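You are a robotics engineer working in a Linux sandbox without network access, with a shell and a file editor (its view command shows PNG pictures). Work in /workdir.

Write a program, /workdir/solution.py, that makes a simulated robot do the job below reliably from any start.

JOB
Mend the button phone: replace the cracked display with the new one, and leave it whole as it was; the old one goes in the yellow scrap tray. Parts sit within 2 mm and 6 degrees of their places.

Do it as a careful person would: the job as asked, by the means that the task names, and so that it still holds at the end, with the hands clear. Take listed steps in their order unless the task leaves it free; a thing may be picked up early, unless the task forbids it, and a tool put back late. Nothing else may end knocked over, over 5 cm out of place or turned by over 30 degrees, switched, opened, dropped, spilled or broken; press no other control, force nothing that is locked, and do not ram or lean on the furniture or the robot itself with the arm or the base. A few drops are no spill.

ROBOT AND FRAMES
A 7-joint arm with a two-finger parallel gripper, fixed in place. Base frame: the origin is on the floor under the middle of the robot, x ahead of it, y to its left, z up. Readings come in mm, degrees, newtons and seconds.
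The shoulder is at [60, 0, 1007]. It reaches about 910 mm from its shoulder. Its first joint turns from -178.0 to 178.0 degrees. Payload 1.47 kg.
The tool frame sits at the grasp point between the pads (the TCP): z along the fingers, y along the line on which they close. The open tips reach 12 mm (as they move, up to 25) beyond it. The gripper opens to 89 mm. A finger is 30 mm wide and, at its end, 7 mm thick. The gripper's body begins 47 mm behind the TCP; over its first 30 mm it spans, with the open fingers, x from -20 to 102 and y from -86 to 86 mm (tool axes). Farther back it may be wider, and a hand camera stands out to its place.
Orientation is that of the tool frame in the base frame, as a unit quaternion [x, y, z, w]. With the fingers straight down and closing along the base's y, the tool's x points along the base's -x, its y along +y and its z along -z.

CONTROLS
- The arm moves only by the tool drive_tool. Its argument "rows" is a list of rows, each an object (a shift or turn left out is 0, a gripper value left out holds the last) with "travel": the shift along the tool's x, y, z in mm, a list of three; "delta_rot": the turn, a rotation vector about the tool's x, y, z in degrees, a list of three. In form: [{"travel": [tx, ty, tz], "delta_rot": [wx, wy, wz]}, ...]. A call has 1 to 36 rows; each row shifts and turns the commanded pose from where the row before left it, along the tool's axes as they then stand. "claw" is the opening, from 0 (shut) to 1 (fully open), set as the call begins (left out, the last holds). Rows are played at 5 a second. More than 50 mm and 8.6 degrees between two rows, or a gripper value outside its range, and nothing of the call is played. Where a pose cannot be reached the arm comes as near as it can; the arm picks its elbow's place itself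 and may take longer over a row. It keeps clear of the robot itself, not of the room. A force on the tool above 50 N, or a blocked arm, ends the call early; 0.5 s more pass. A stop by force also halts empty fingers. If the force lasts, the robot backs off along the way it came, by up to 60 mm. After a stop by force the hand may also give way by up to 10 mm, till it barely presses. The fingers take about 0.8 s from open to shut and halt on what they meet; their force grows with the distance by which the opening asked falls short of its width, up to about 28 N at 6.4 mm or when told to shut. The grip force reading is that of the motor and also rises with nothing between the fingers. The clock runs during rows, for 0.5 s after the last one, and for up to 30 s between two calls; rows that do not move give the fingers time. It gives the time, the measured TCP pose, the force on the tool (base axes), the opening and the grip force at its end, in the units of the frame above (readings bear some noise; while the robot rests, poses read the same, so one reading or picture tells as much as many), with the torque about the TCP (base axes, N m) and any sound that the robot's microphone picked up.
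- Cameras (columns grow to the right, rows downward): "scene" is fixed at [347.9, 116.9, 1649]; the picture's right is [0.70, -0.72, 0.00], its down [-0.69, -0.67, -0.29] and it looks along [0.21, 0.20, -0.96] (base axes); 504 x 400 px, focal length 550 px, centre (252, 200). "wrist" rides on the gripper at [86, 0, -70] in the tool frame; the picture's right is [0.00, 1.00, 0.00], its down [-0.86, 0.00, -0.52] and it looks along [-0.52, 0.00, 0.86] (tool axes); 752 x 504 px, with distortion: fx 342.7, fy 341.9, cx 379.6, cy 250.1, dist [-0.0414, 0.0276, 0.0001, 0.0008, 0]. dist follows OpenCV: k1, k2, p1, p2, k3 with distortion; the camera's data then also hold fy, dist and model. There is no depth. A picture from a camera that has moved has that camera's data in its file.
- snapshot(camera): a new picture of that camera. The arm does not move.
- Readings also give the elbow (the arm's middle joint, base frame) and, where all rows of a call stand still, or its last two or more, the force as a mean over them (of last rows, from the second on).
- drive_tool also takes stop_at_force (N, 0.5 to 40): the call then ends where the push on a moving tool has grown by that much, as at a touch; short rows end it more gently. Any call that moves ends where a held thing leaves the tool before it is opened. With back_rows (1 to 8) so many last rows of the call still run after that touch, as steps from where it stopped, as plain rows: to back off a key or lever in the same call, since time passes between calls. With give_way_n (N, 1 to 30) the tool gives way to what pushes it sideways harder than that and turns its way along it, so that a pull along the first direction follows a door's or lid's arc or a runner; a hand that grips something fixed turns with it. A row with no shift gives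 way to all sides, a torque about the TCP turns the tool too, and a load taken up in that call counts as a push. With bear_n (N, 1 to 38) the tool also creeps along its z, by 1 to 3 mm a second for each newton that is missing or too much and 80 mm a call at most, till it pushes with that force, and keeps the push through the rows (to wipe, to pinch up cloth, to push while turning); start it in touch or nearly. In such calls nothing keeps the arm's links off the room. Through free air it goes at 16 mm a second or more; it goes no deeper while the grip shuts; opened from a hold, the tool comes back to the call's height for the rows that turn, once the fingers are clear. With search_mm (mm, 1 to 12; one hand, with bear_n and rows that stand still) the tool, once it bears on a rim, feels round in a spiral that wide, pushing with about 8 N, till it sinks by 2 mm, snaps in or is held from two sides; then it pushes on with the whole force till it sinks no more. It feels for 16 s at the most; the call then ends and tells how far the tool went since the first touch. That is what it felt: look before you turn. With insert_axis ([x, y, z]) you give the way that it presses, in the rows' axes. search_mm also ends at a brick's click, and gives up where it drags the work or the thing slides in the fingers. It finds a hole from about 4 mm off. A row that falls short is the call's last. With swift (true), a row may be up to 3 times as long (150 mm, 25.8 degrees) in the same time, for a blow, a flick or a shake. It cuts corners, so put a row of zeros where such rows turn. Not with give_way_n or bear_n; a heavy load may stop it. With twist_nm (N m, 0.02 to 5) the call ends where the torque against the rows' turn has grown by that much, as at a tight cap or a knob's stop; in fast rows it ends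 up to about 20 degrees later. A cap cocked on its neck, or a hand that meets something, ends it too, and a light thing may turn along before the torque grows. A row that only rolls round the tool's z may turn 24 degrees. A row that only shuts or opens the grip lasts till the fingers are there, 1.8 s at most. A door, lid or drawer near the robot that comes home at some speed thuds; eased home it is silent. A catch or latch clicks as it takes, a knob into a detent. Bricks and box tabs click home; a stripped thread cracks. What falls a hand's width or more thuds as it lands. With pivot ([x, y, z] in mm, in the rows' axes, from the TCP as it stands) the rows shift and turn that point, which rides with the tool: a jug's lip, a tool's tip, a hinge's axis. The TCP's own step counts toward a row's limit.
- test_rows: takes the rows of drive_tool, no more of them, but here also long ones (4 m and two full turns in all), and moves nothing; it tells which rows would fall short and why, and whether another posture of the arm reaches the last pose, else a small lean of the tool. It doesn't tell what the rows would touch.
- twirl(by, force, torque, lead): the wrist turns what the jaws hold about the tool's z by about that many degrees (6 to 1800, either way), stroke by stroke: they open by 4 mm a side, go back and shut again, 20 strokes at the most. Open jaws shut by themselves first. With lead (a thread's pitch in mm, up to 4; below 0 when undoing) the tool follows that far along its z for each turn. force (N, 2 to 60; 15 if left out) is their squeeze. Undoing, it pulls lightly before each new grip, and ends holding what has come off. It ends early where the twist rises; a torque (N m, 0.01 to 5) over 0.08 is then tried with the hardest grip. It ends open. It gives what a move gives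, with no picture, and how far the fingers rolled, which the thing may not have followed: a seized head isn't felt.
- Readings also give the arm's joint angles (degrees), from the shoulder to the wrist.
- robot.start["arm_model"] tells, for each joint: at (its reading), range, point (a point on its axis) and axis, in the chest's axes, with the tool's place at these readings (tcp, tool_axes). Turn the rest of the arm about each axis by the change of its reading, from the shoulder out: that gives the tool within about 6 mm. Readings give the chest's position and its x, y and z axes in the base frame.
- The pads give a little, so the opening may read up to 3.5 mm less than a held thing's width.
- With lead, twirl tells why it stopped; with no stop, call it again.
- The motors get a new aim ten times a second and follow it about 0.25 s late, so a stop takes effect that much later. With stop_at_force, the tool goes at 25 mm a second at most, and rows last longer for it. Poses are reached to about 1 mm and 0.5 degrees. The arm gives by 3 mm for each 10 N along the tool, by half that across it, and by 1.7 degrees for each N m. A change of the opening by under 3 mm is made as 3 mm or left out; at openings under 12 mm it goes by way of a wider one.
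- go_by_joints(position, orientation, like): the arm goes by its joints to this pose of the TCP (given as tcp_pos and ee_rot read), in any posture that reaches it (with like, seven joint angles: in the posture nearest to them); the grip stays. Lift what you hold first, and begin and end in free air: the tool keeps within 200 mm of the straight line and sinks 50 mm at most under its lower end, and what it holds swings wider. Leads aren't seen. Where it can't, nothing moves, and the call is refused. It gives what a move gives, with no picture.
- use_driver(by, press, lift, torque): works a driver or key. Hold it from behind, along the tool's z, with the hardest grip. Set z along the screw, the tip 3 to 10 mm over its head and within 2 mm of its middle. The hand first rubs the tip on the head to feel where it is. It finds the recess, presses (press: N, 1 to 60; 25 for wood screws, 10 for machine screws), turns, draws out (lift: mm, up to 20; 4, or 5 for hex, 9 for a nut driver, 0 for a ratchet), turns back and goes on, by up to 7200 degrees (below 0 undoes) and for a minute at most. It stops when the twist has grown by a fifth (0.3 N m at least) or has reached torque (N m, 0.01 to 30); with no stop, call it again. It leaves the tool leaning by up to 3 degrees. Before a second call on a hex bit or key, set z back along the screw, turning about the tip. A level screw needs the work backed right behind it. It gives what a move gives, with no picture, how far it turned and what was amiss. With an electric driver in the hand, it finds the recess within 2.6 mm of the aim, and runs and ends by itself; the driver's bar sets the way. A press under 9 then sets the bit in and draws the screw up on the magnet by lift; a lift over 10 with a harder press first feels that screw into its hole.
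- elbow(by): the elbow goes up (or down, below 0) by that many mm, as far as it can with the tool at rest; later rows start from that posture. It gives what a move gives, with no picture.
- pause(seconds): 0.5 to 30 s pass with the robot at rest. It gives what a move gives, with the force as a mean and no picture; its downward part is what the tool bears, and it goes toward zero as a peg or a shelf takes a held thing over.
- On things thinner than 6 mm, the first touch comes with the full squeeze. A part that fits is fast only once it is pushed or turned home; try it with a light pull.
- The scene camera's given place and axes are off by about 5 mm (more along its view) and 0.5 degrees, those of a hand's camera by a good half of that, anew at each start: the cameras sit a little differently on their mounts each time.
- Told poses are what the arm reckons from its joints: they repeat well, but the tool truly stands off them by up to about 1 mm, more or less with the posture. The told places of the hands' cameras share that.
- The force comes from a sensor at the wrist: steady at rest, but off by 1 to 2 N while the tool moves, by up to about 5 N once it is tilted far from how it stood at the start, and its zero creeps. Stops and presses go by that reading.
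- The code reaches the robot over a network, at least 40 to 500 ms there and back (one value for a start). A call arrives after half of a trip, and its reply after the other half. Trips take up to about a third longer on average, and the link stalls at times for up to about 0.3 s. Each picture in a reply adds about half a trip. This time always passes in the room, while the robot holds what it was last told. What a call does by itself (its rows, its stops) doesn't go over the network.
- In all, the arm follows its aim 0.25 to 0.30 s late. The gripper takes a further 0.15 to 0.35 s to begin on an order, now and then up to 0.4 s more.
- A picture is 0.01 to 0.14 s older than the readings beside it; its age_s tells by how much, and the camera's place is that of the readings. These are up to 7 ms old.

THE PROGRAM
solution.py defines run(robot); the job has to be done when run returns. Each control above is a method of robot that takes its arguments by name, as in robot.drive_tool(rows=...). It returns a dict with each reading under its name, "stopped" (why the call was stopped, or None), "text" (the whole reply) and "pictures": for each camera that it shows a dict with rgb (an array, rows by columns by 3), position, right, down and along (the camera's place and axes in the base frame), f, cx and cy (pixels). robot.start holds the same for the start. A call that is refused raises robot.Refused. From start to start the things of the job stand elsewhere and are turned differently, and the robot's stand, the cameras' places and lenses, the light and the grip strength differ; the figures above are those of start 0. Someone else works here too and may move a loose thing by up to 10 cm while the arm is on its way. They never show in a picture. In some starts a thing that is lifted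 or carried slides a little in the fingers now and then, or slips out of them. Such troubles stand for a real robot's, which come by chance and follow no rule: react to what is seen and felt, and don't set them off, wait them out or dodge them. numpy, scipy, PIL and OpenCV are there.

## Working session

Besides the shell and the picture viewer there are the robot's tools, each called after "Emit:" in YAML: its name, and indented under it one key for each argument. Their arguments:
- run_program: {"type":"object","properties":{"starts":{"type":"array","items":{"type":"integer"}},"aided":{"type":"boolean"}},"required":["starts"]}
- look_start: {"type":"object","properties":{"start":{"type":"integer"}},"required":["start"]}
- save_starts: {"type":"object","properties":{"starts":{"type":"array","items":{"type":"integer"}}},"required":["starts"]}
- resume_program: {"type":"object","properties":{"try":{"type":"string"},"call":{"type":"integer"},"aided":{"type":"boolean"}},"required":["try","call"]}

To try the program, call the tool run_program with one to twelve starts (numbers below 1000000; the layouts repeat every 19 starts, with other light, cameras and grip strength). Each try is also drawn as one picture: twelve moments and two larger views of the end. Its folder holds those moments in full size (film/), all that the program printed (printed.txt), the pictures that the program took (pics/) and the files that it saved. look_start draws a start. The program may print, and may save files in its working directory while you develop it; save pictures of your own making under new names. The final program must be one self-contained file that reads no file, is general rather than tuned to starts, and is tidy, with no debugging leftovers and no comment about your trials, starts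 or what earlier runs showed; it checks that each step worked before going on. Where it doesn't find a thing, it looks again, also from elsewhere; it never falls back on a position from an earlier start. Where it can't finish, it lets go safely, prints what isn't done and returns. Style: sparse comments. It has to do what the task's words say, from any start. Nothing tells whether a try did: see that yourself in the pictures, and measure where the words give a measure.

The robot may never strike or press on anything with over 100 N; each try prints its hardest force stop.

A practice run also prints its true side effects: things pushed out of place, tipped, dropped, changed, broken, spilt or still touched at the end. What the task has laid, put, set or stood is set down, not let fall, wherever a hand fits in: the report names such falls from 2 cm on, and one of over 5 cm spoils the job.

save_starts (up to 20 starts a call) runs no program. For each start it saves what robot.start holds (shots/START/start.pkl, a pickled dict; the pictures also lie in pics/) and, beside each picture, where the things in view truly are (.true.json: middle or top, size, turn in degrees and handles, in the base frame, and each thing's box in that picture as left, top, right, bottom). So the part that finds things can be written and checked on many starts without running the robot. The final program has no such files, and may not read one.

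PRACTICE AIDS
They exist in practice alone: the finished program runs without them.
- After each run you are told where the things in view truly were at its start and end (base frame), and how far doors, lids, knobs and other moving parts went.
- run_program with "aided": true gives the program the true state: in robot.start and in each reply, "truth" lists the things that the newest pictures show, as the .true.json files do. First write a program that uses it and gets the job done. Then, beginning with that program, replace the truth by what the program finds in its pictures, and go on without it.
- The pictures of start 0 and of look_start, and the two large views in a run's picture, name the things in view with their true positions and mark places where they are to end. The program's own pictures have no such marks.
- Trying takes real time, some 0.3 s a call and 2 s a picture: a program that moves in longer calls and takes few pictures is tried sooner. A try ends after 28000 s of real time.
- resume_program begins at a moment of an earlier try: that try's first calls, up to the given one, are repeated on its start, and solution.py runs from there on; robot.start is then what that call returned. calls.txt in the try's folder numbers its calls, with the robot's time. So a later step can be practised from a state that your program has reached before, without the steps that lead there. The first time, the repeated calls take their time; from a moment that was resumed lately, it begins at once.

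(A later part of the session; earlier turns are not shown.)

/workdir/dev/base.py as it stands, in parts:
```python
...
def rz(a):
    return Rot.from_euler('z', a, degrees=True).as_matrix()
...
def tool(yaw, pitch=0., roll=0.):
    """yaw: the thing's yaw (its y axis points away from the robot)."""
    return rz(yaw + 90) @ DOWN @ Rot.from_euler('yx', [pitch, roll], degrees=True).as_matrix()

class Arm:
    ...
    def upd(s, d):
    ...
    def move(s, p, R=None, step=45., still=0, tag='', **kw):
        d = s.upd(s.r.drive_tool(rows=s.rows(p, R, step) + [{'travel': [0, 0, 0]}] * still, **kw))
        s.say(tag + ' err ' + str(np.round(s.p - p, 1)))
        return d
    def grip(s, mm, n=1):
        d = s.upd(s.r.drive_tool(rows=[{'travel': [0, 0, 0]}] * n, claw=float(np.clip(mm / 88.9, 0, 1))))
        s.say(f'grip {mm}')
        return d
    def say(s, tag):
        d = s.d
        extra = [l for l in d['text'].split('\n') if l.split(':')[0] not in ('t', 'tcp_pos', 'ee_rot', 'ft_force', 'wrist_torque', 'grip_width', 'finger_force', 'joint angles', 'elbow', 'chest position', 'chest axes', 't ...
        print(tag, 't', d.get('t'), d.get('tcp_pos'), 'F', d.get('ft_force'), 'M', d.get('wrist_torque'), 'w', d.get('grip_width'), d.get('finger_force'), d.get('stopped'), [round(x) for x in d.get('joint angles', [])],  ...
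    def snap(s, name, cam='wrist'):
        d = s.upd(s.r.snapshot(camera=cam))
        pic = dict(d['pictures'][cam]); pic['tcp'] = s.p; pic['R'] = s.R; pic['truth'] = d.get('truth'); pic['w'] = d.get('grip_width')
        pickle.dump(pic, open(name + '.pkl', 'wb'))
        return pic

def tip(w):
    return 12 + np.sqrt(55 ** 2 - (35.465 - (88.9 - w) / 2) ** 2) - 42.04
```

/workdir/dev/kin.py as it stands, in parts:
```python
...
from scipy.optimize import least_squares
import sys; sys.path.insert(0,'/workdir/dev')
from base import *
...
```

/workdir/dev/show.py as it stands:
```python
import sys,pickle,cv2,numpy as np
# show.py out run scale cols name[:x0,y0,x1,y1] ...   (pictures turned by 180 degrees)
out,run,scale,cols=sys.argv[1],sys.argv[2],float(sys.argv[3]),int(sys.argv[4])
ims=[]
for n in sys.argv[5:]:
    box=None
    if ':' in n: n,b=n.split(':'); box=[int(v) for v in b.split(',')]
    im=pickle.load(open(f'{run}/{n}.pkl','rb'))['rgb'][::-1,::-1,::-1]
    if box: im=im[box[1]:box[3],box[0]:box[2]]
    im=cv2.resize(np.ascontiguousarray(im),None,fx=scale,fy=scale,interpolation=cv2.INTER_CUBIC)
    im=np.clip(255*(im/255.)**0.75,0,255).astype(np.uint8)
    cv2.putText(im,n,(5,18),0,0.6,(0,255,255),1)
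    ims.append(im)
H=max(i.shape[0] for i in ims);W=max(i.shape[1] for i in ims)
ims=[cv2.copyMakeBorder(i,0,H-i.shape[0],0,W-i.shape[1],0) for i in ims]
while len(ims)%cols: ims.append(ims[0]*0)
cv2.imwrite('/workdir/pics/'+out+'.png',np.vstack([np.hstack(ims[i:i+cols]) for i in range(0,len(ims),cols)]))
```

View /workdir/pics/a.png

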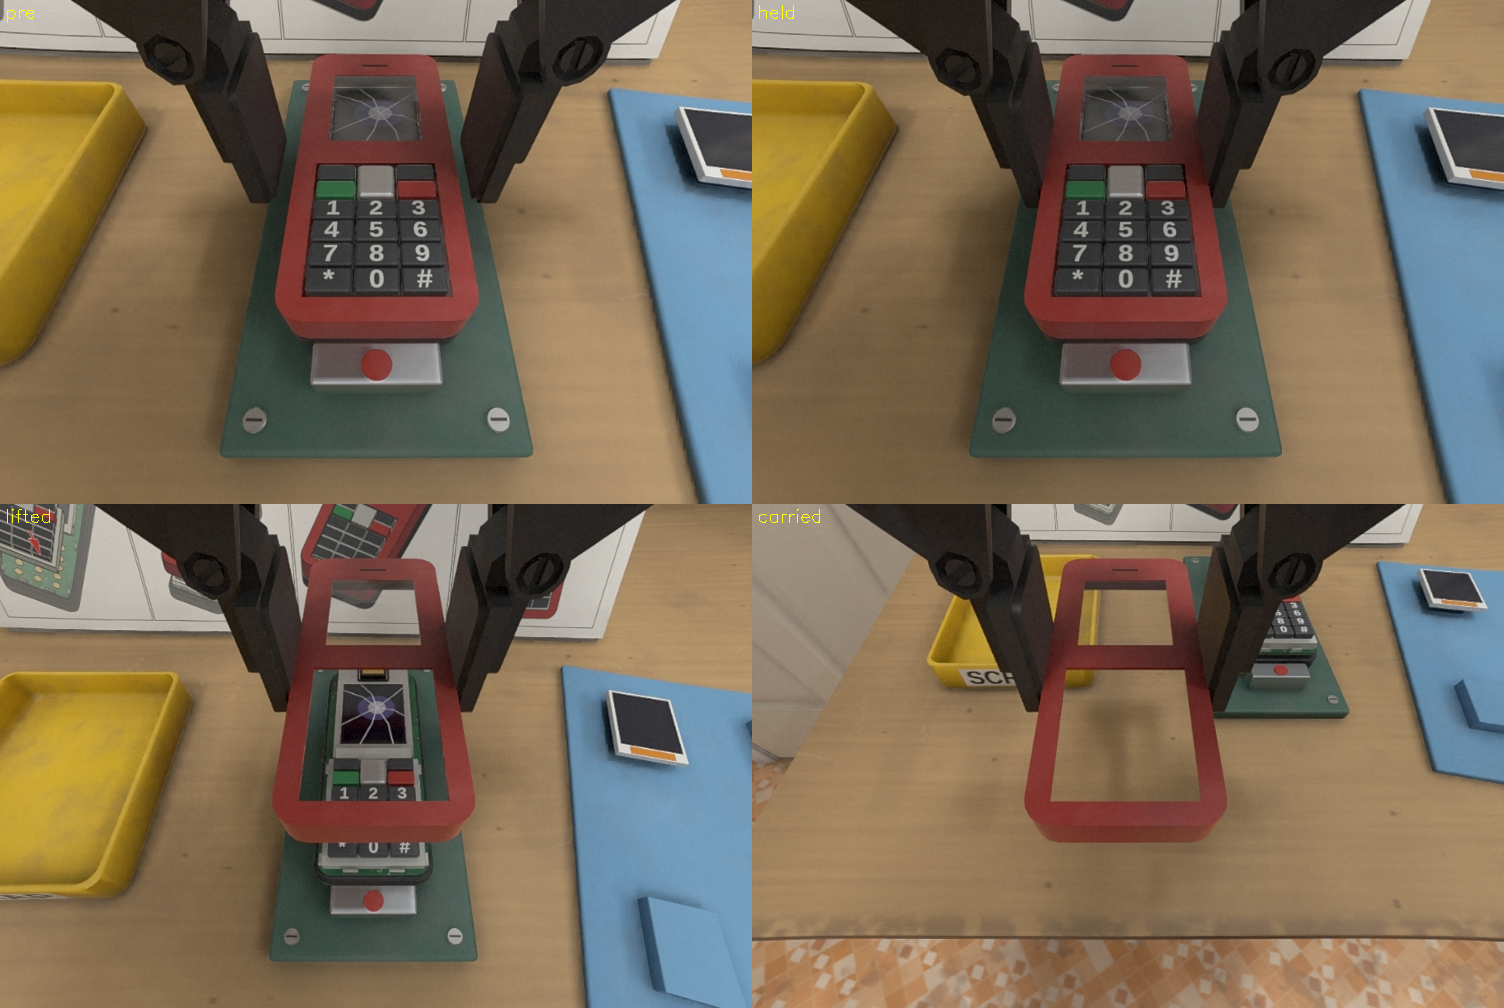

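View /workdir/pics/b.png

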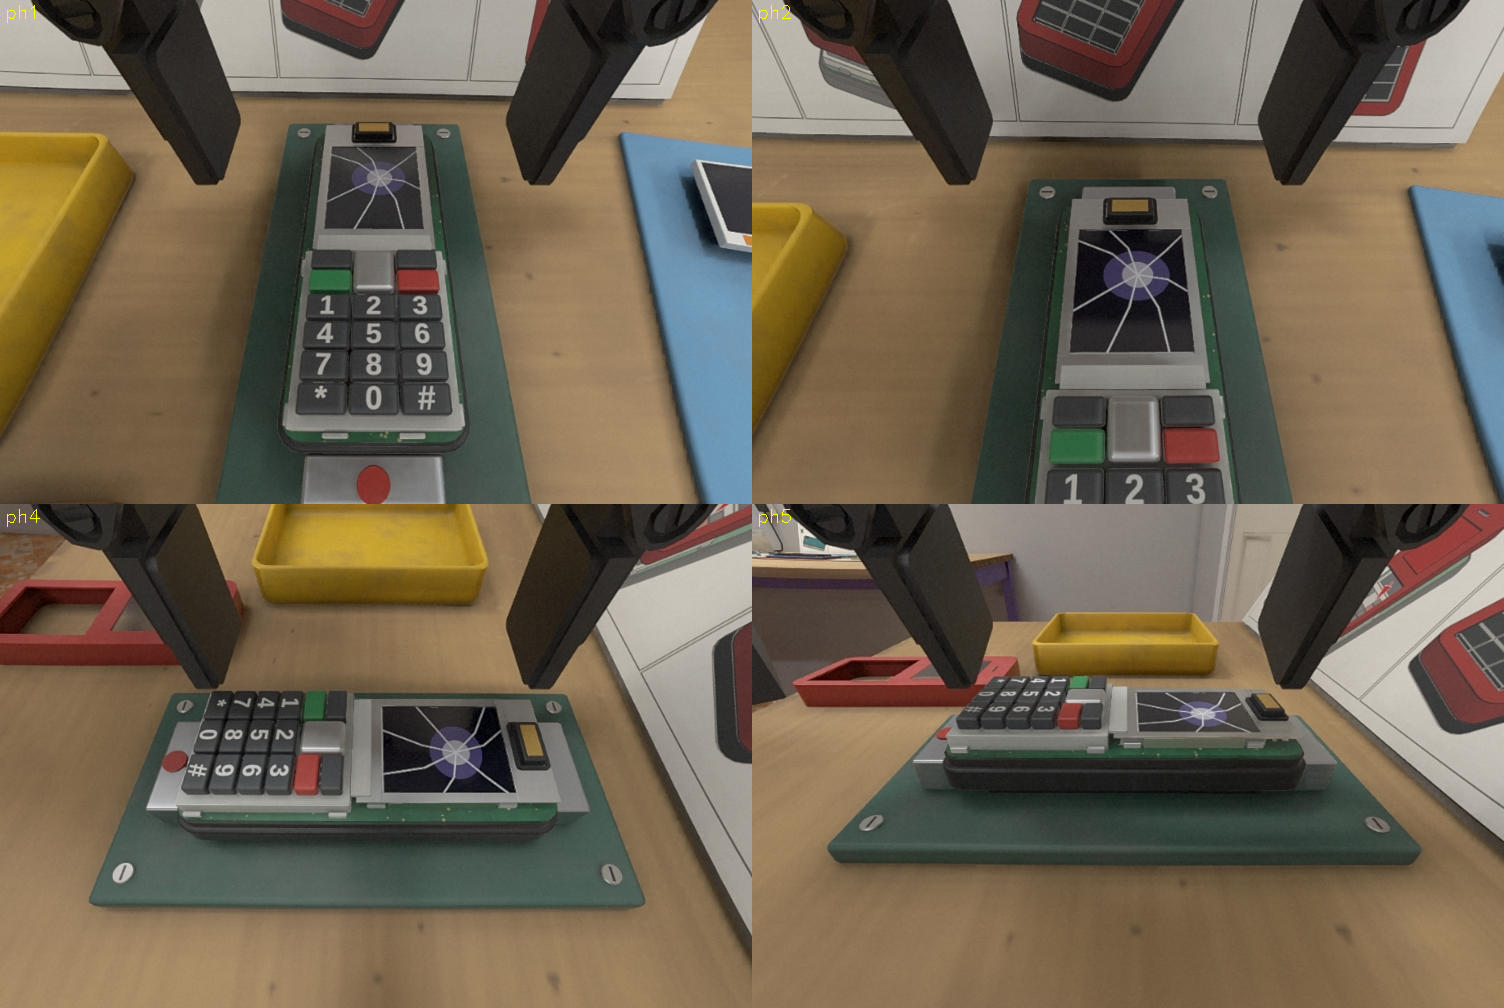

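```bash
cd /workdir; python3 dev/show.py a runs/004_start0 5 1 ph5:310,170,610,290 ph4:310,240,610,345; python3 dev/show.py b runs/004_start0 4 2 ph2:280,175,480,425 ph4:330,175,530,425
```

```text
(no output)
```

View /workdir/pics/a.png

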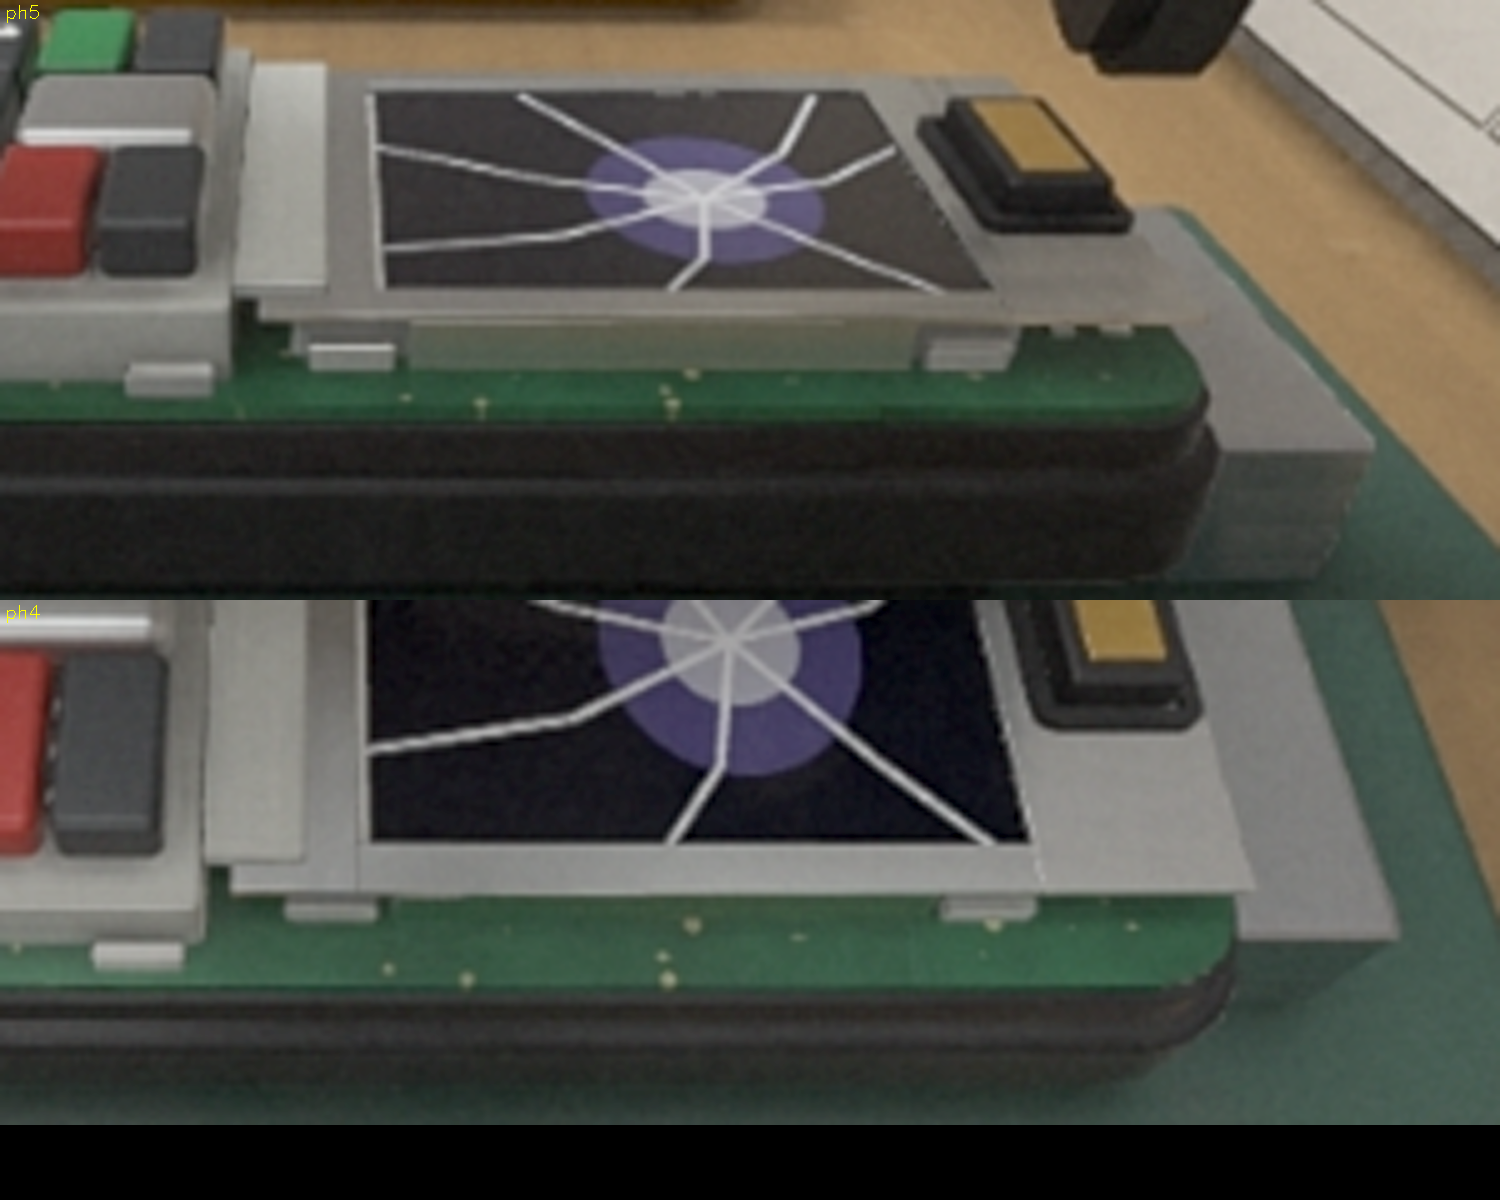

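View /workdir/pics/b.png

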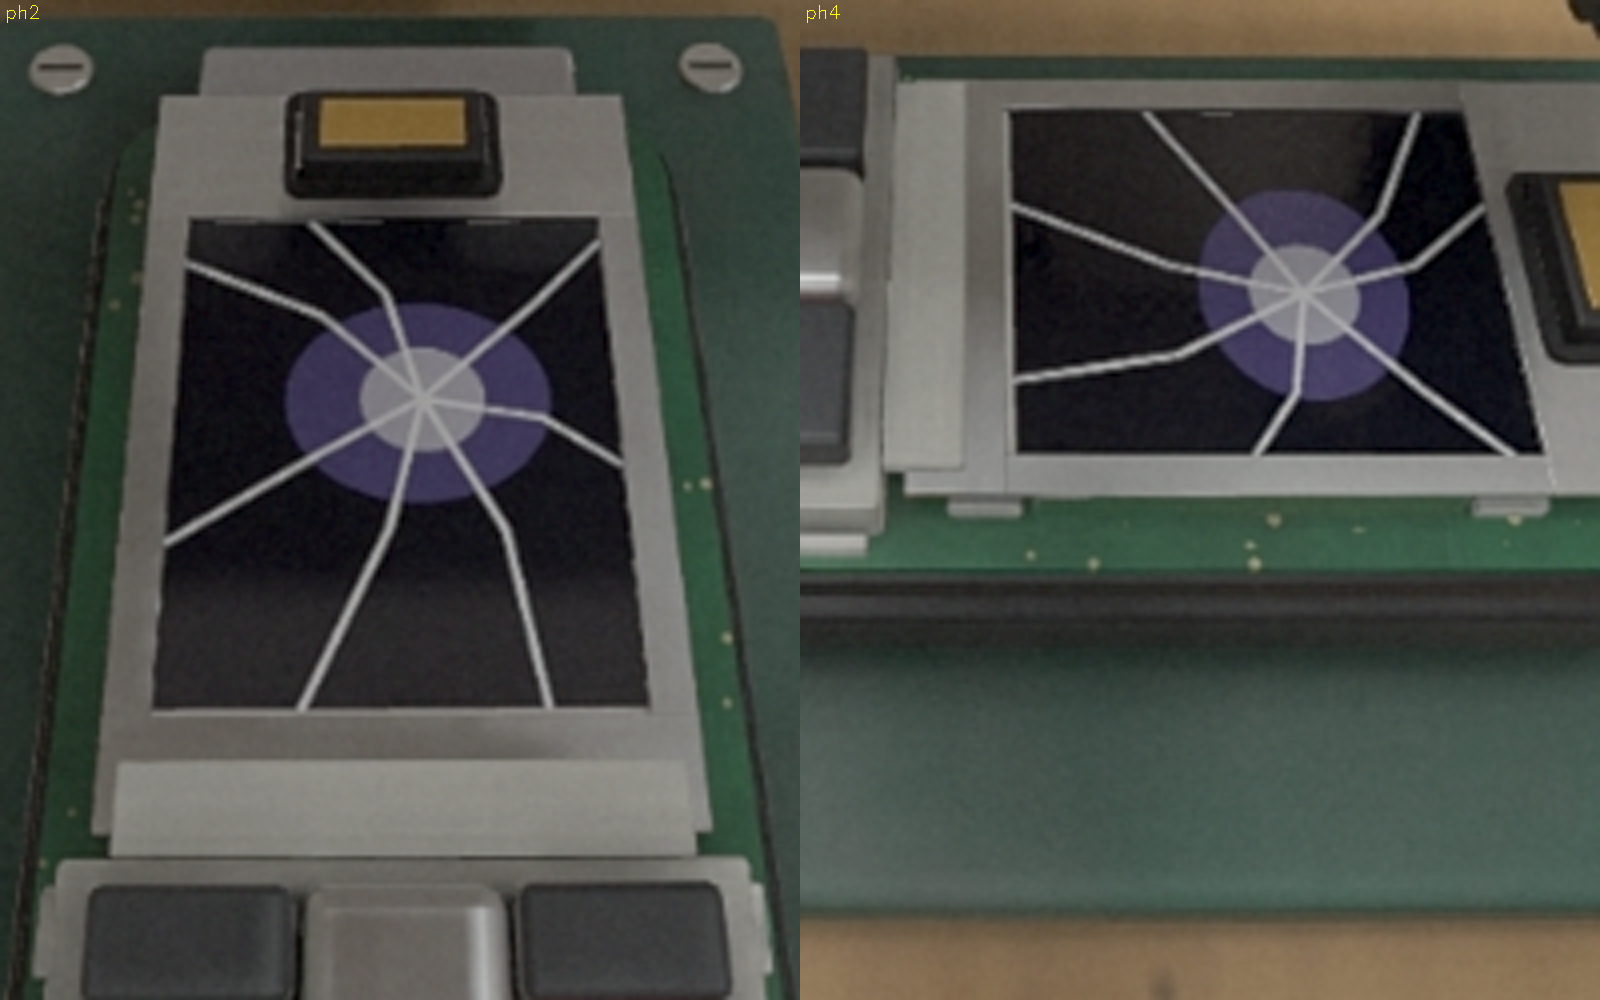

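```bash
cd /workdir; cat > dev/ortho.py <<'EOF'
import sys,pickle,cv2,numpy as np
sys.path.insert(0,'/workdir/dev')
from base import rz
def project(pic,P):
    Q=(np.asarray(P,float)-pic['position'])@np.array([pic['right'],pic['down'],pic['along']]).T
    x=Q[...,0]/Q[...,2];y=Q[...,1]/Q[...,2]
    k1,k2,p1,p2,k3=pic.get('dist',np.zeros(5));r=x*x+y*y;g=1+r*(k1+r*(k2+r*k3))
    return np.stack([pic['f']*(x*g+2*p1*x*y+p2*(r+2*x*x))+pic['cx'],pic.get('fy',pic['f'])*(y*g+p1*(r+2*y*y)+2*p2*x*y)+pic['cy']],-1)
def load(run,n):
    import glob
    return pickle.load(open(glob.glob(f'/workdir/runs/{run}*/{n}.pkl')[0],'rb'))
def ortho(pic,c,yaw,z,xr,yr,s=8,grid=10,plane='z'):
    X,Y=np.meshgrid(np.arange(xr[0],xr[1],1/s),np.arange(yr[1],yr[0],-1/s))
    L={'z':[X,Y,X*0+z],'x':[X*0+z,X,Y],'y':[X,X*0+z,Y]}[plane]
    P=np.stack(L,-1)@rz(yaw).T+[c[0],c[1],0]
    uv=project(pic,P).astype(np.float32)
    im=cv2.remap(pic['rgb'][...,::-1],uv[...,0],uv[...,1],cv2.INTER_CUBIC)
    im=np.clip(255*(im/255.)**0.75,0,255).astype(np.uint8)
    if grid:
      o=im.copy()
      for x in range(int(np.ceil(xr[0]/grid))*grid,int(xr[1]),grid):
        u=int(round((x-xr[0])*s));cv2.line(o,(u,0),(u,9999),(0,255,255),1);cv2.putText(im,str(x),(u+2,12),0,.4,(0,255,255));cv2.putText(o,str(x),(u+2,12),0,.4,(0,255,255))
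      for y in range(int(np.ceil(yr[0]/grid))*grid,int(yr[1]),grid):
        v=int(round((yr[1]-y)*s));cv2.line(o,(0,v),(9999,v),(0,255,255),1);cv2.putText(im,str(y),(2,v-2),0,.4,(0,255,255));cv2.putText(o,str(y),(2,v-2),0,.4,(0,255,255))
      im=cv2.addWeighted(im,.7,o,.3,0)
    return im
def save(name,ims,cols=None):
    cols=cols or len(ims)
    H=max(i.shape[0] for i in ims);W=max(i.shape[1] for i in ims)
    ims=[cv2.copyMakeBorder(i,0,H-i.shape[0],0,W-i.shape[1],0) for i in ims]
    while len(ims)%cols: ims.append(ims[0]*0)
    cv2.imwrite('/workdir/pics/'+name+'.png',np.vstack([np.hstack(ims[i:i+cols]) for i in range(0,len(ims),cols)]))
EOF
cd dev; python3 -c "
from ortho import *
save('a',[ortho(load('003','mat0'),(663,162),-58,751,(-85,85),(-110,115),4.5),ortho(load('003','mat2'),(663,162),-58,751,(-85,85),(-110,115),4.5)])
save('b',[ortho(load('004','ph1'),(564,310),-45,770,(-30,30),(-65,65),8),ortho(load('004','ph4'),(564,310),-45,770,(-30,30),(-65,65),8),ortho(load('003','ph1'),(564,310),-45,775,(-30,30),(-65,65),8)])
"
```

```text
(no output)
```

View /workdir/pics/a.png

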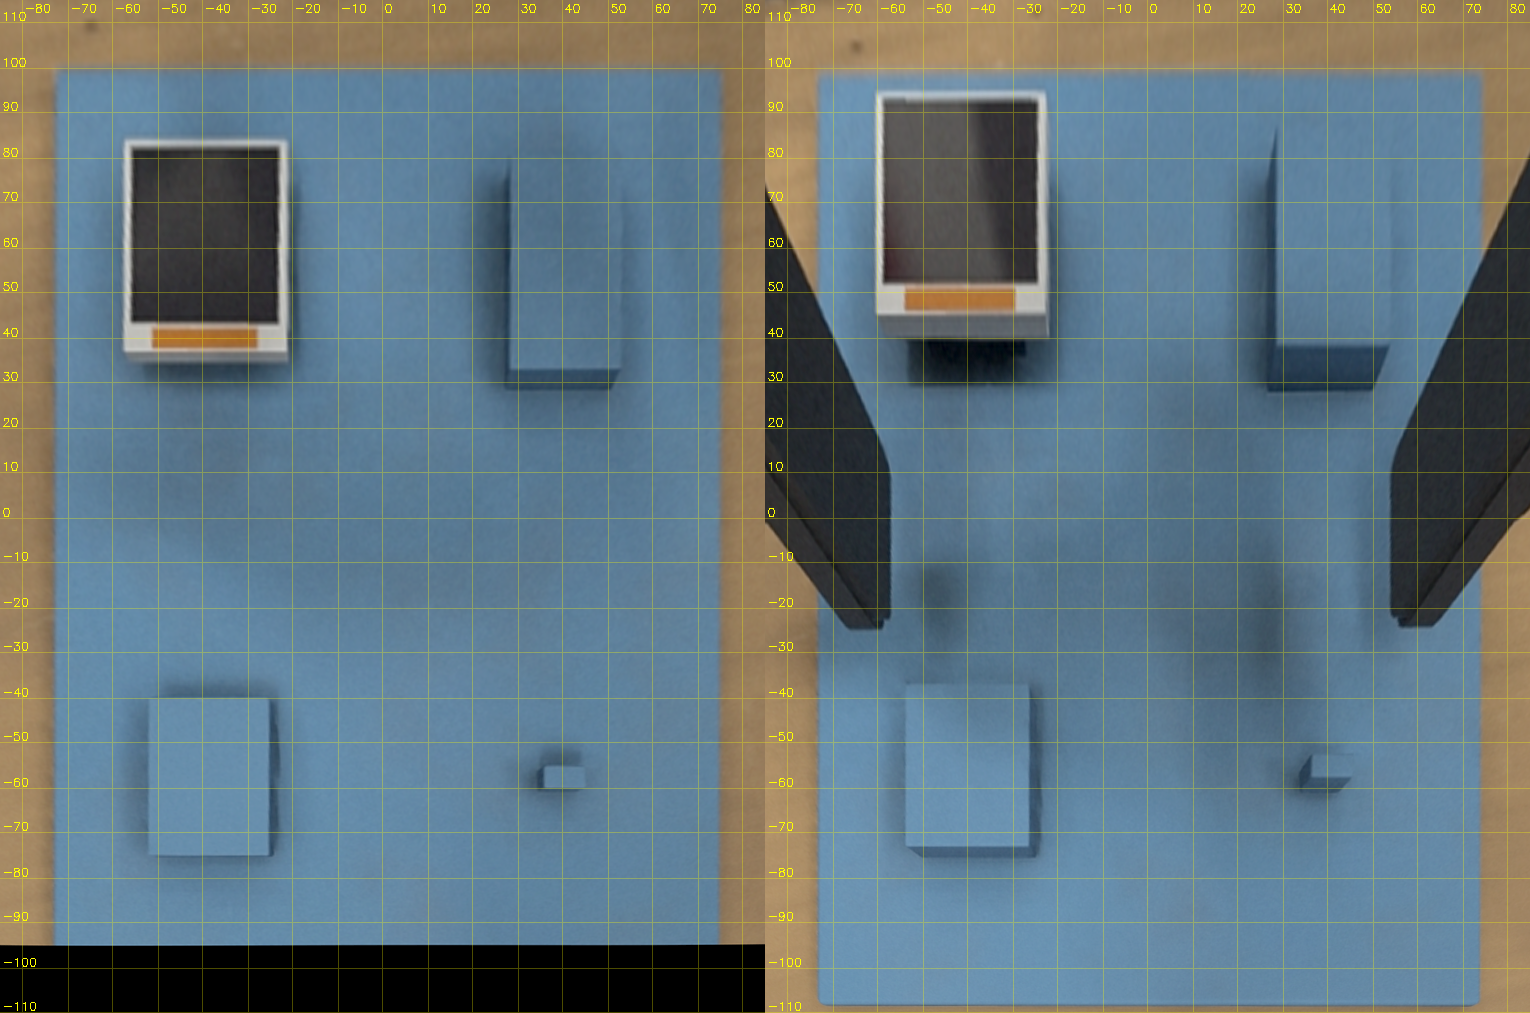

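View /workdir/pics/b.png

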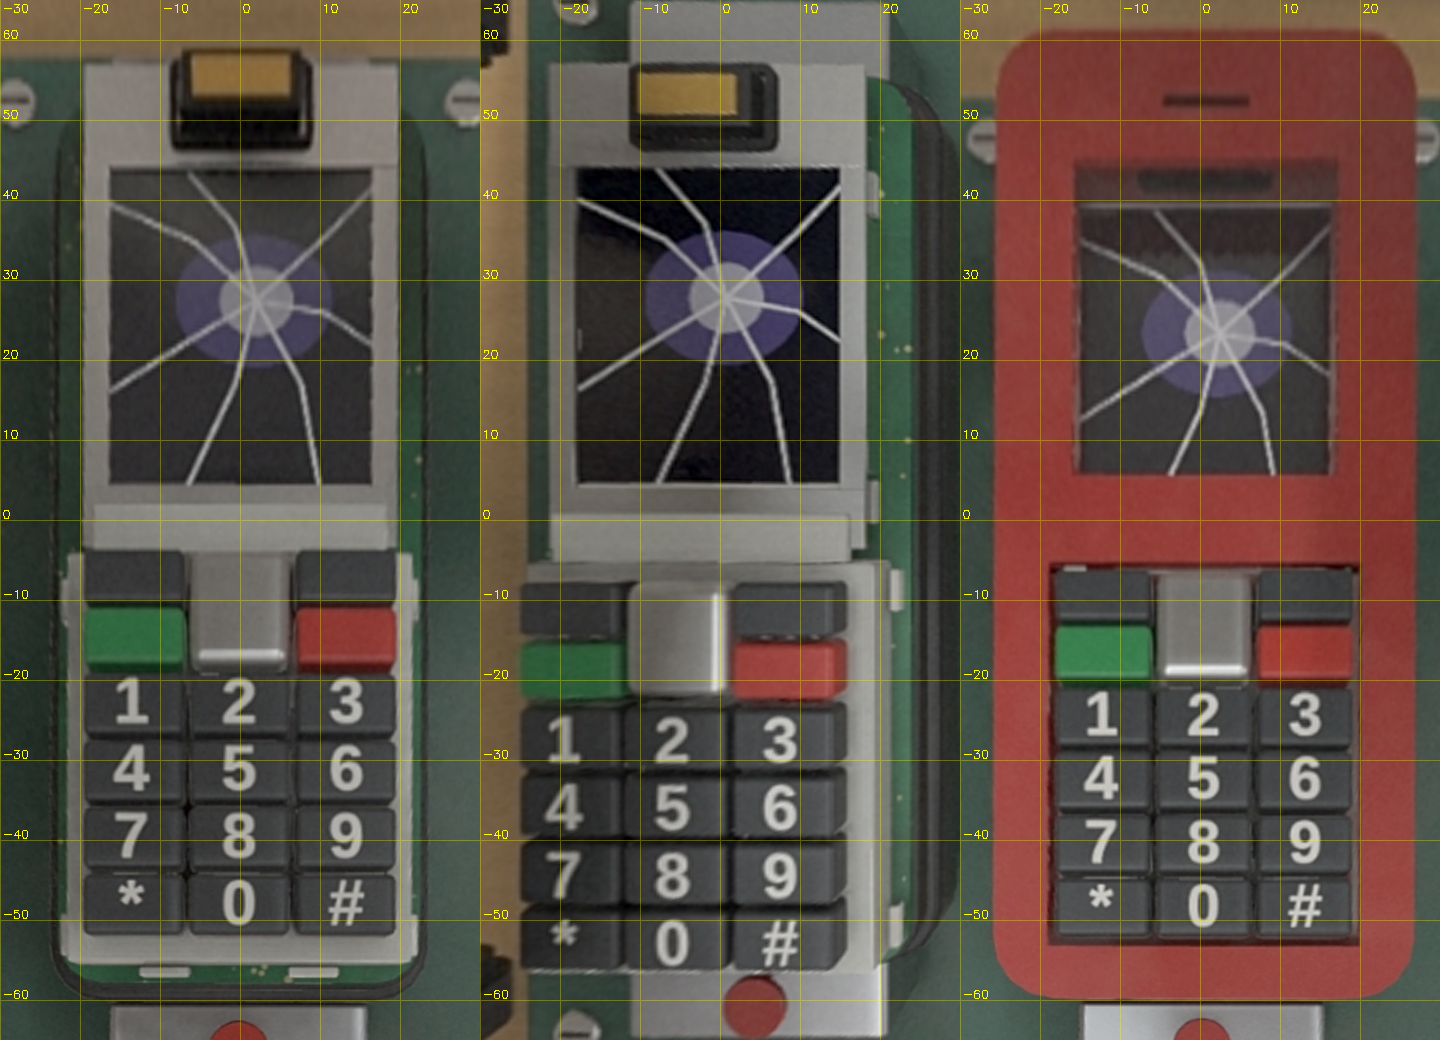

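```bash
cd /workdir; grep -n . runs/004_start0/calls.txt | sed -n 50,56p; cat > dev/e3.py <<'EOF'
def run(robot):
    a = Arm(robot)
    c = np.array([564.3, 309.7, 0]); yaw = -45
    P = lambda x, y, z: c * [1, 1, 0] + rz(yaw) @ [x, y, z]
    R = tool(yaw)
    a.move(P(0, 0, 800), R)
    a.snap('m0')
    p0 = a.p.copy(); R0 = a.R.copy(); cmd = np.zeros(3); rot = np.zeros(3)
    rng = np.random.default_rng(0)
    seq = [[0, 0, 0]] * 2 + [[0.2, 0, 0]] * 5 + [[-0.2, 0, 0]] * 5 + [[0, 0.2, 0]] * 5 + [[0, -0.2, 0]] * 5 + [[0, 0, 0.3]] * 4 + [[0, 0, -0.3]] * 4 + [[0, 0, -10], [0, 0, 10]] * 3 + [[0, 0, -5], [0, 0, 2], [0, 0, 1], [0, 0, 1], [0, 0, 1], [0, 0, 0], [0, 0, 0]]
    for i, t in enumerate(seq):
        a.upd(robot.drive_tool(rows=[{'travel': t}]))
        cmd += t
        pic = a.snap(f's{i}')
        print(i, t, 'err', np.round(R0.T @ (a.p - p0) - cmd, 2), np.round(np.degrees(Rot.from_matrix(R.T @ a.R).as_rotvec()), 2), 'cam', np.round(a.R.T @ (pic['position'] - a.p), 2), np.round(R0.T @ (pic['position'] - p0) - cmd, 2), a.d.keys() if i == 0 else '')
EOF
cat dev/base.py dev/e3.py > solution.py
```

```text
50:50 68.9 s drive_tool
51:51 70.3 s drive_tool
52:52 71.8 s drive_tool
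53:53 71.8 s snapshot
54:54 72.7 s drive_tool
55:55 72.8 s snapshot
56:56 73.8 s drive_tool
```

Emit:
resume_program:
  try: "004_start0"
  call: 52
  aided: true

```text
start 0: the program ran to its end; ended at 117 s after 88 calls; force stops 0; side effects: none; picture: runs/005_start0/film.png
truly, at the start (base frame, mm): new display middle [689.0, 223.0, 753.0], turned -58.0 degrees; display bezel middle [582.0, 327.0, 769.0], turned -45.0 degrees; keypad middle [546.0, 292.0, 771.0], turned -45.0 degrees; front cover middle [564.0, 310.0, 768.0], turned -45.0 degrees; cracked display middle [579.0, 324.0, 768.0], turned -45.0 degrees; yellow scrap tray top [451.0, 423.0, 744.0], turned -45.0 degrees; scrap tray middle [451.0, 423.0, 751.0], turned -45.0 degrees; display rest middle [663.0, 162.0, 745.0], turned -58.0 degrees
truly, at the end (base frame, mm): new display middle [689.0, 223.0, 753.0], turned -58.0 degrees; display bezel middle [582.0, 327.0, 769.0], turned -45.0 degrees; earpiece middle [598.0, 344.0, 772.0], turned -45.0 degrees; keypad middle [546.0, 292.0, 771.0], turned -45.0 degrees; front cover middle [413.0, 285.0, 746.0], turned -45.0 degrees; cracked display middle [579.0, 324.0, 768.0], turned -45.0 degrees; yellow scrap tray top [451.0, 423.0, 744.0], turned -45.0 degrees; scrap tray middle [451.0, 423.0, 751.0], turned -45.0 degrees; display rest middle [663.0, 162.0, 745.0], turned -58.0 degrees; button phone leaflet middle [678.0, 492.0, 873.0], turned -46.0 degrees; round cell middle [808.0, 68.0, 776.0], turned -45.0 degrees; round cell middle [834.0, 95.0, 776.0], turned -45.0 degrees; torch lens middle [738.0, -19.0, 746.0], turned -45.0 degrees; round cell middle [833.0, 42.0, 776.0], turned -45.0 degrees; round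 cell middle [860.0, 69.0, 776.0], turned -45.0 degrees; round cell middle [885.0, 44.0, 776.0], turned -45.0 degrees
, -0.2, 0] err [-0.43 -0.28 -0.5 ] [ 0.04 -0.11 -0.03] cam [ 87.13   0.55 -70.26] [ 86.7    0.27 -70.76] 
22 [0, 0, 0.3] err [-0.21 -0.35  0.2 ] [ 0.04 -0.11 -0.03] cam [ 86.99   0.56 -69.86] [ 86.78   0.2  -69.66] 
23 [0, 0, 0.3] err [-0.14 -0.42 -0.1 ] [-0.02 -0.26 -0.03] cam [ 86.8    0.63 -70.09] [ 86.85   0.13 -69.96] 
24 [0, 0, 0.3] err [-0.14 -0.42 -0.3 ] [ 0.04 -0.11 -0.03] cam [ 86.99   0.56 -69.96] [ 86.85   0.13 -70.26] 
25 [0, 0, 0.3] err [-0.14 -0.42 -0.6 ] [ 0.04 -0.11 -0.03] cam [ 86.99   0.56 -69.96] [ 86.85   0.13 -70.56] 
26 [0, 0, -0.3] err [-0.07 -0.35 -0.4 ] [ 0.04 -0.11 -0.03] cam [ 86.92   0.48 -69.86] [ 86.85   0.13 -70.26] 
27 [0, 0, -0.3] err [-0.14 -0.42 -0.1 ] [ 0.04 -0.11 -0.03] cam [ 86.99   0.56 -69.86] [ 86.85   0.13 -69.96] 
28 [0, 0, -0.3] err [-0.14 -0.42  0.2 ] [ 0.04 -0.11 -0.03] cam [ 86.99   0.56 -69.86] [ 86.85   0.13 -69.66] 
29 [0, 0, -0.3] err [-0.42 -0.42 -0.4 ] [-0.02 -0.26 -0.03] cam [ 87.15   0.56 -70.59] [ 8.691e+01  6.000e-02 -7.076e+01] 
30 [0, 0, -10] err [ 0.19 -0.5   0.2 ] [-0.02 -0.26 -0.03] cam [ 86.52   0.63 -70.49] [ 8.690e+01  5.000e-02 -7.006e+01] 
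31 [0, 0, 10] err [-0.07 -0.64 -0.6 ] [-0.02 -0.26 -0.03] cam [ 87.02   0.7  -70.09] [ 8.713e+01 -1.000e-02 -7.046e+01] 
32 [0, 0, -10] err [-0.44 -0.15 -0.1 ] [ 0.04 -0.11 -0.03] cam [ 87.06   0.63 -70.26] [ 86.61   0.48 -70.36] 
33 [0, 0, 10] err [-0.21 -0.5  -0.5 ] [-0.02 -0.26 -0.03] cam [ 87.37   0.63 -70.09] [ 8.734e+01  6.000e-02 -7.036e+01] 
34 [0, 0, -10] err [-0.3  -0.43 -0.2 ] [ 0.04 -0.11 -0.03] cam [ 87.06   0.77 -70.16] [ 86.75   0.33 -70.36] 
35 [0, 0, 10] err [ 0.21 -0.64  0.2 ] [ 0.04 -0.11 -0.03] cam [ 87.06   0.77 -70.16] [ 87.27   0.13 -69.96] 
36 [0, 0, -5] err [-0.29 -0.57 -0.5 ] [ 0.04 -0.11 -0.03] cam [ 86.63   0.77 -69.66] [ 86.34   0.2  -70.16] 
37 [0, 0, 2] err [-0.57 -0.43 -0.1 ] [ 0.04 -0.11 -0.03] cam [ 87.13   0.41 -70.16] [ 8.656e+01 -1.000e-02 -7.026e+01] 
38 [0, 0, 1] err [-0.5  -0.36  0.  ] [-0.02 -0.26 -0.03] cam [ 86.94   0.63 -70.39] [ 86.63   0.2  -70.16] 
39 [0, 0, 1] err [-0.28 -0.43  0.  ] [ 0.04 -0.11 -0.03] cam [ 86.77   0.63 -69.86] [ 86.49   0.2  -69.86] 
40 [0, 0, 1] err [-0.28 -0.57 -0.1 ] [-0.02 -0.26 -0.03] cam [ 86.73   0.7  -69.99] [ 8.663e+01  6.000e-02 -6.986e+01] 
41 [0, 0, 0] err [-0.21 -0.64 -0.1 ] [ 0.04 -0.11 -0.03] cam [ 86.92   0.63 -69.86] [ 8.670e+01 -1.000e-02 -6.996e+01] 
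42 [0, 0, 0] err [-0.21 -0.64 -0.1 ] [ 0.04 -0.11 -0.03] cam [ 86.92   0.63 -69.76] [ 8.670e+01 -1.000e-02 -6.986e+01]
```

```bash
cd /workdir; cut -c1-400 runs/005_start0/printed.txt | head -26
```

```text
 err [-0.8  0.5  0.7] t 72.7 [563.5, 310.2, 800.7] F [0.1, -0.1, -0.1] M [0.02, 0.03, 0.0] w 88.8 0.2 None [61, 40, -35, 96, 28, 52, 149] []
0 [0, 0, 0] err [-0.42 -0.14 -0.4 ] [ 0.04 -0.11 -0.03] cam [ 87.2    0.63 -69.86] [ 86.77   0.48 -70.26] dict_keys(['stopped', 'text', 'taken', 'truth', 'pictures'])
1 [0, 0, 0] err [-0.35 -0.07 -0.4 ] [ 0.04 -0.11 -0.03] cam [ 87.13   0.56 -69.86] [ 86.77   0.48 -70.26] 
2 [0.2, 0, 0] err [-0.55 -0.07 -0.4 ] [ 0.04 -0.11 -0.03] cam [ 87.13   0.56 -69.86] [ 86.57   0.48 -70.26] 
3 [0.2, 0, 0] err [-0.75 -0.07 -0.4 ] [ 0.04 -0.11 -0.03] cam [ 87.13   0.56 -69.86] [ 86.37   0.48 -70.26] 
4 [0.2, 0, 0] err [ 0.04 -0.07 -0.4 ] [-0.02 -0.26 -0.03] cam [ 86.94   0.63 -70.09] [ 87.16   0.48 -70.26] 
5 [0.2, 0, 0] err [-0.16 -0.07 -0.4 ] [ 0.04 -0.11 -0.03] cam [ 87.13   0.56 -69.86] [ 86.96   0.48 -70.26] 
6 [0.2, 0, 0] err [-0.36 -0.07 -0.4 ] [ 0.04 -0.11 -0.03] cam [ 87.13   0.56 -69.86] [ 86.76   0.48 -70.26] 
7 [-0.2, 0, 0] err [-0.16 -0.07 -0.4 ] [ 0.04 -0.11 -0.03] cam [ 87.13   0.56 -69.86] [ 86.96   0.48 -70.26] 
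8 [-0.2, 0, 0] err [ 0.04 -0.07 -0.4 ] [ 0.04 -0.11 -0.03] cam [ 87.13   0.56 -69.86] [ 87.16   0.48 -70.26] 
9 [-0.2, 0, 0] err [ 0.24 -0.07 -0.4 ] [ 0.04 -0.11 -0.03] cam [ 87.13   0.56 -69.86] [ 87.36   0.48 -70.26] 
10 [-0.2, 0, 0] err [ 0.44 -0.07 -0.4 ] [ 0.04 -0.11 -0.03] cam [ 87.13   0.56 -69.86] [ 87.56   0.48 -70.26] 
11 [-0.2, 0, 0] err [-0.42 -0.14 -0.3 ] [ 0.04 -0.11 -0.03] cam [ 87.2    0.63 -69.86] [ 86.77   0.48 -70.16] 
12 [0, 0.2, 0] err [-0.35 -0.27 -0.4 ] [ 0.04 -0.11 -0.03] cam [ 87.13   0.56 -69.86] [ 86.77   0.28 -70.26] 
13 [0, 0.2, 0] err [-0.35 -0.47 -0.3 ] [ 0.04 -0.11 -0.03] cam [ 87.13   0.56 -69.96] [ 8.677e+01  8.000e-02 -7.026e+01] 
14 [0, 0.2, 0] err [-0.35 -0.67 -0.4 ] [ 0.04 -0.11 -0.03] cam [ 87.13   0.56 -69.86] [ 86.77  -0.12 -70.26] 
15 [0, 0.2, 0] err [-0.35 -0.87 -0.4 ] [ 0.04 -0.11 -0.03] cam [ 87.13   0.56 -69.86] [ 86.77  -0.32 -70.26] 
16 [0, 0.2, 0] err [-0.43 -0.15 -0.5 ] [ 0.04 -0.11 -0.03] cam [ 87.13   0.56 -70.16] [ 86.7    0.4  -70.66] 
17 [0, -0.2, 0] err [-0.43 -0.09 -0.6 ] [ 0.04 -0.11 -0.03] cam [ 87.06   0.63 -70.06] [ 86.63   0.53 -70.66] 
18 [0, -0.2, 0] err [-0.35 -0.95 -0.5 ] [-0.02 -0.26 -0.03] cam [ 86.8    0.63 -70.49] [ 86.63  -0.4  -70.76] 
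19 [0, -0.2, 0] err [-0.42 -0.68 -0.4 ] [ 0.04 -0.11 -0.03] cam [ 87.13   0.55 -70.36] [ 86.7   -0.13 -70.76] 
20 [0, -0.2, 0] err [-0.43 -0.48 -0.5 ] [ 0.04 -0.11 -0.03] cam [ 87.13   0.55 -70.26] [ 8.670e+01  7.000e-02 -7.076e+01] 
21 [0, -0.2, 0] err [-0.43 -0.28 -0.5 ] [ 0.04 -0.11 -0.03] cam [ 87.13   0.55 -70.26] [ 86.7    0.27 -70.76] 
22 [0, 0, 0.3] err [-0.21 -0.35  0.2 ] [ 0.04 -0.11 -0.03] cam [ 86.99   0.56 -69.86] [ 86.78   0.2  -69.66] 
23 [0, 0, 0.3] err [-0.14 -0.42 -0.1 ] [-0.02 -0.26 -0.03] cam [ 86.8    0.63 -70.09] [ 86.85   0.13 -69.96] 
24 [0, 0, 0.3] err [-0.14 -0.42 -0.3 ] [ 0.04 -0.11 -0.03] cam [ 86.99   0.56 -69.96] [ 86.85   0.13 -70.26] 
```

```bash
cd /workdir; cat > dev/e4.py <<'EOF'
def run(robot):
    a = Arm(robot)
    c = np.array([564.3, 309.7, 0]); yaw = -45
    P = lambda x, y, z: c * [1, 1, 0] + rz(yaw) @ [x, y, z]
    R = tool(yaw)
    M = lambda x, y, z: np.array([663, 162, 0]) + rz(-58) @ [x, y, z]
    RM = tool(-58)
    def tr(*names):
        a.snap('tmp')
        for n in names: print('   ', a.T.get(n))
    def look(cam, pitch, name, dy=0):
        R = tool(yaw + dy, pitch)
        d = a.move(cam - R @ [86, 0, -70], R, tag=name)
        a.snap(name)
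    def down(g, R):
        a.move(g + [0, 0, 20], R); a.move(g + [0, 0, 12], R, step=3)
        e = g + [0, 0, 12] - a.p
        a.move(g - e * 0.4, R, step=3, stop_at_force=4)
    def pull(n):
        for i in range(n):
            a.upd(robot.drive_tool(rows=[{'travel': [0, 0, -1.1]}])); a.say('pull')
            if a.d['ft_force'][2] < -14: raise SystemExit
    a.grip(48)
    down(P(0, -28.5, 767.5 + tip(40)), R)
    a.snap('kpre'); a.grip(36.5); a.snap('kheld'); pull(5)
    a.move(P(0, -28.5, 815), R, step=10); a.snap('klift')
    tr('keypad', 'display bezel')
    a.move(M(-37.5, -57, 815), RM)
    a.move(M(-37.5, -57, 782), RM); a.snap('kover')
    a.move(M(-37.5, -57, 770), RM, step=1, stop_at_force=2)
    a.grip(50); a.move(M(-37.5, -57, 815), RM); a.snap('kput'); tr('keypad')
    a.grip(89)
    look(P(0, -60, 862), 0, 'b1')
    look(P(110, 10, 825), -25, 'b2', 90)
    a.move(P(0, 20.5, 830), R)
    a.grip(44)
    down(P(0, 20.5, 770 + tip(44)), R)
    a.move(a.p - [0, 0, 8], step=1, stop_at_force=2, tag=f'touch, tip {tip(44):.1f}')
    a.move(a.p + [0, 0, 1.5])
    a.snap('bpre'); a.grip(33.5); a.snap('bheld'); pull(6)
    a.move(P(0, 20.5, 815), R, step=10); a.snap('blift')
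    tr('earpiece', 'display bezel', 'cracked display')
    a.move(M(37.5, 48, 815), RM)
    a.move(M(37.5, 48, 782), RM); a.snap('bover')
    a.move(M(37.5, 48, 768), RM, step=1, stop_at_force=2)
    a.grip(48); a.snap('brel'); a.move(M(37.5, 48, 815), RM); a.snap('bput'); tr('earpiece', 'display bezel')
    a.grip(89)
    look(P(0, -60, 862), 0, 'd1')
    look(P(110, 10, 825), -25, 'd2', 90)
    look(P(0, 20, 862), 0, 'd3', 90)
    a.move(P(0, 20.5, 830), R)
    a.grip(42)
    down(P(0, 20.5, 770 + tip(42)), R)
    a.move(a.p - [0, 0, 8], step=1, stop_at_force=2, tag=f'touch, tip {tip(42):.1f}')
    a.move(a.p + [0, 0, 1.2])
    a.snap('dpre'); a.grip(30.5); a.snap('dheld'); pull(6)
    a.move(P(0, 20.5, 815), R, step=10); a.snap('dlift')
    tr('cracked display')
    a.move(P(-160, 0, 815), R)
    a.move(P(-160, 0, 776), R)
    a.move(P(-160, 0, 762), R, step=1, stop_at_force=2)
    a.grip(44); a.move(P(-160, 0, 815), R); a.snap('dput'); tr('cracked display')
    a.grip(89)
    look(P(0, -60, 862), 0, 'e1')
    look(P(110, 10, 825), -25, 'e2', 90)
    look(P(0, 20, 862), 0, 'e3', 90)
    a.move(P(0, 20.5, 830), R)
EOF
cat dev/base.py dev/e4.py > solution.py
```

```text
(no output)
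```

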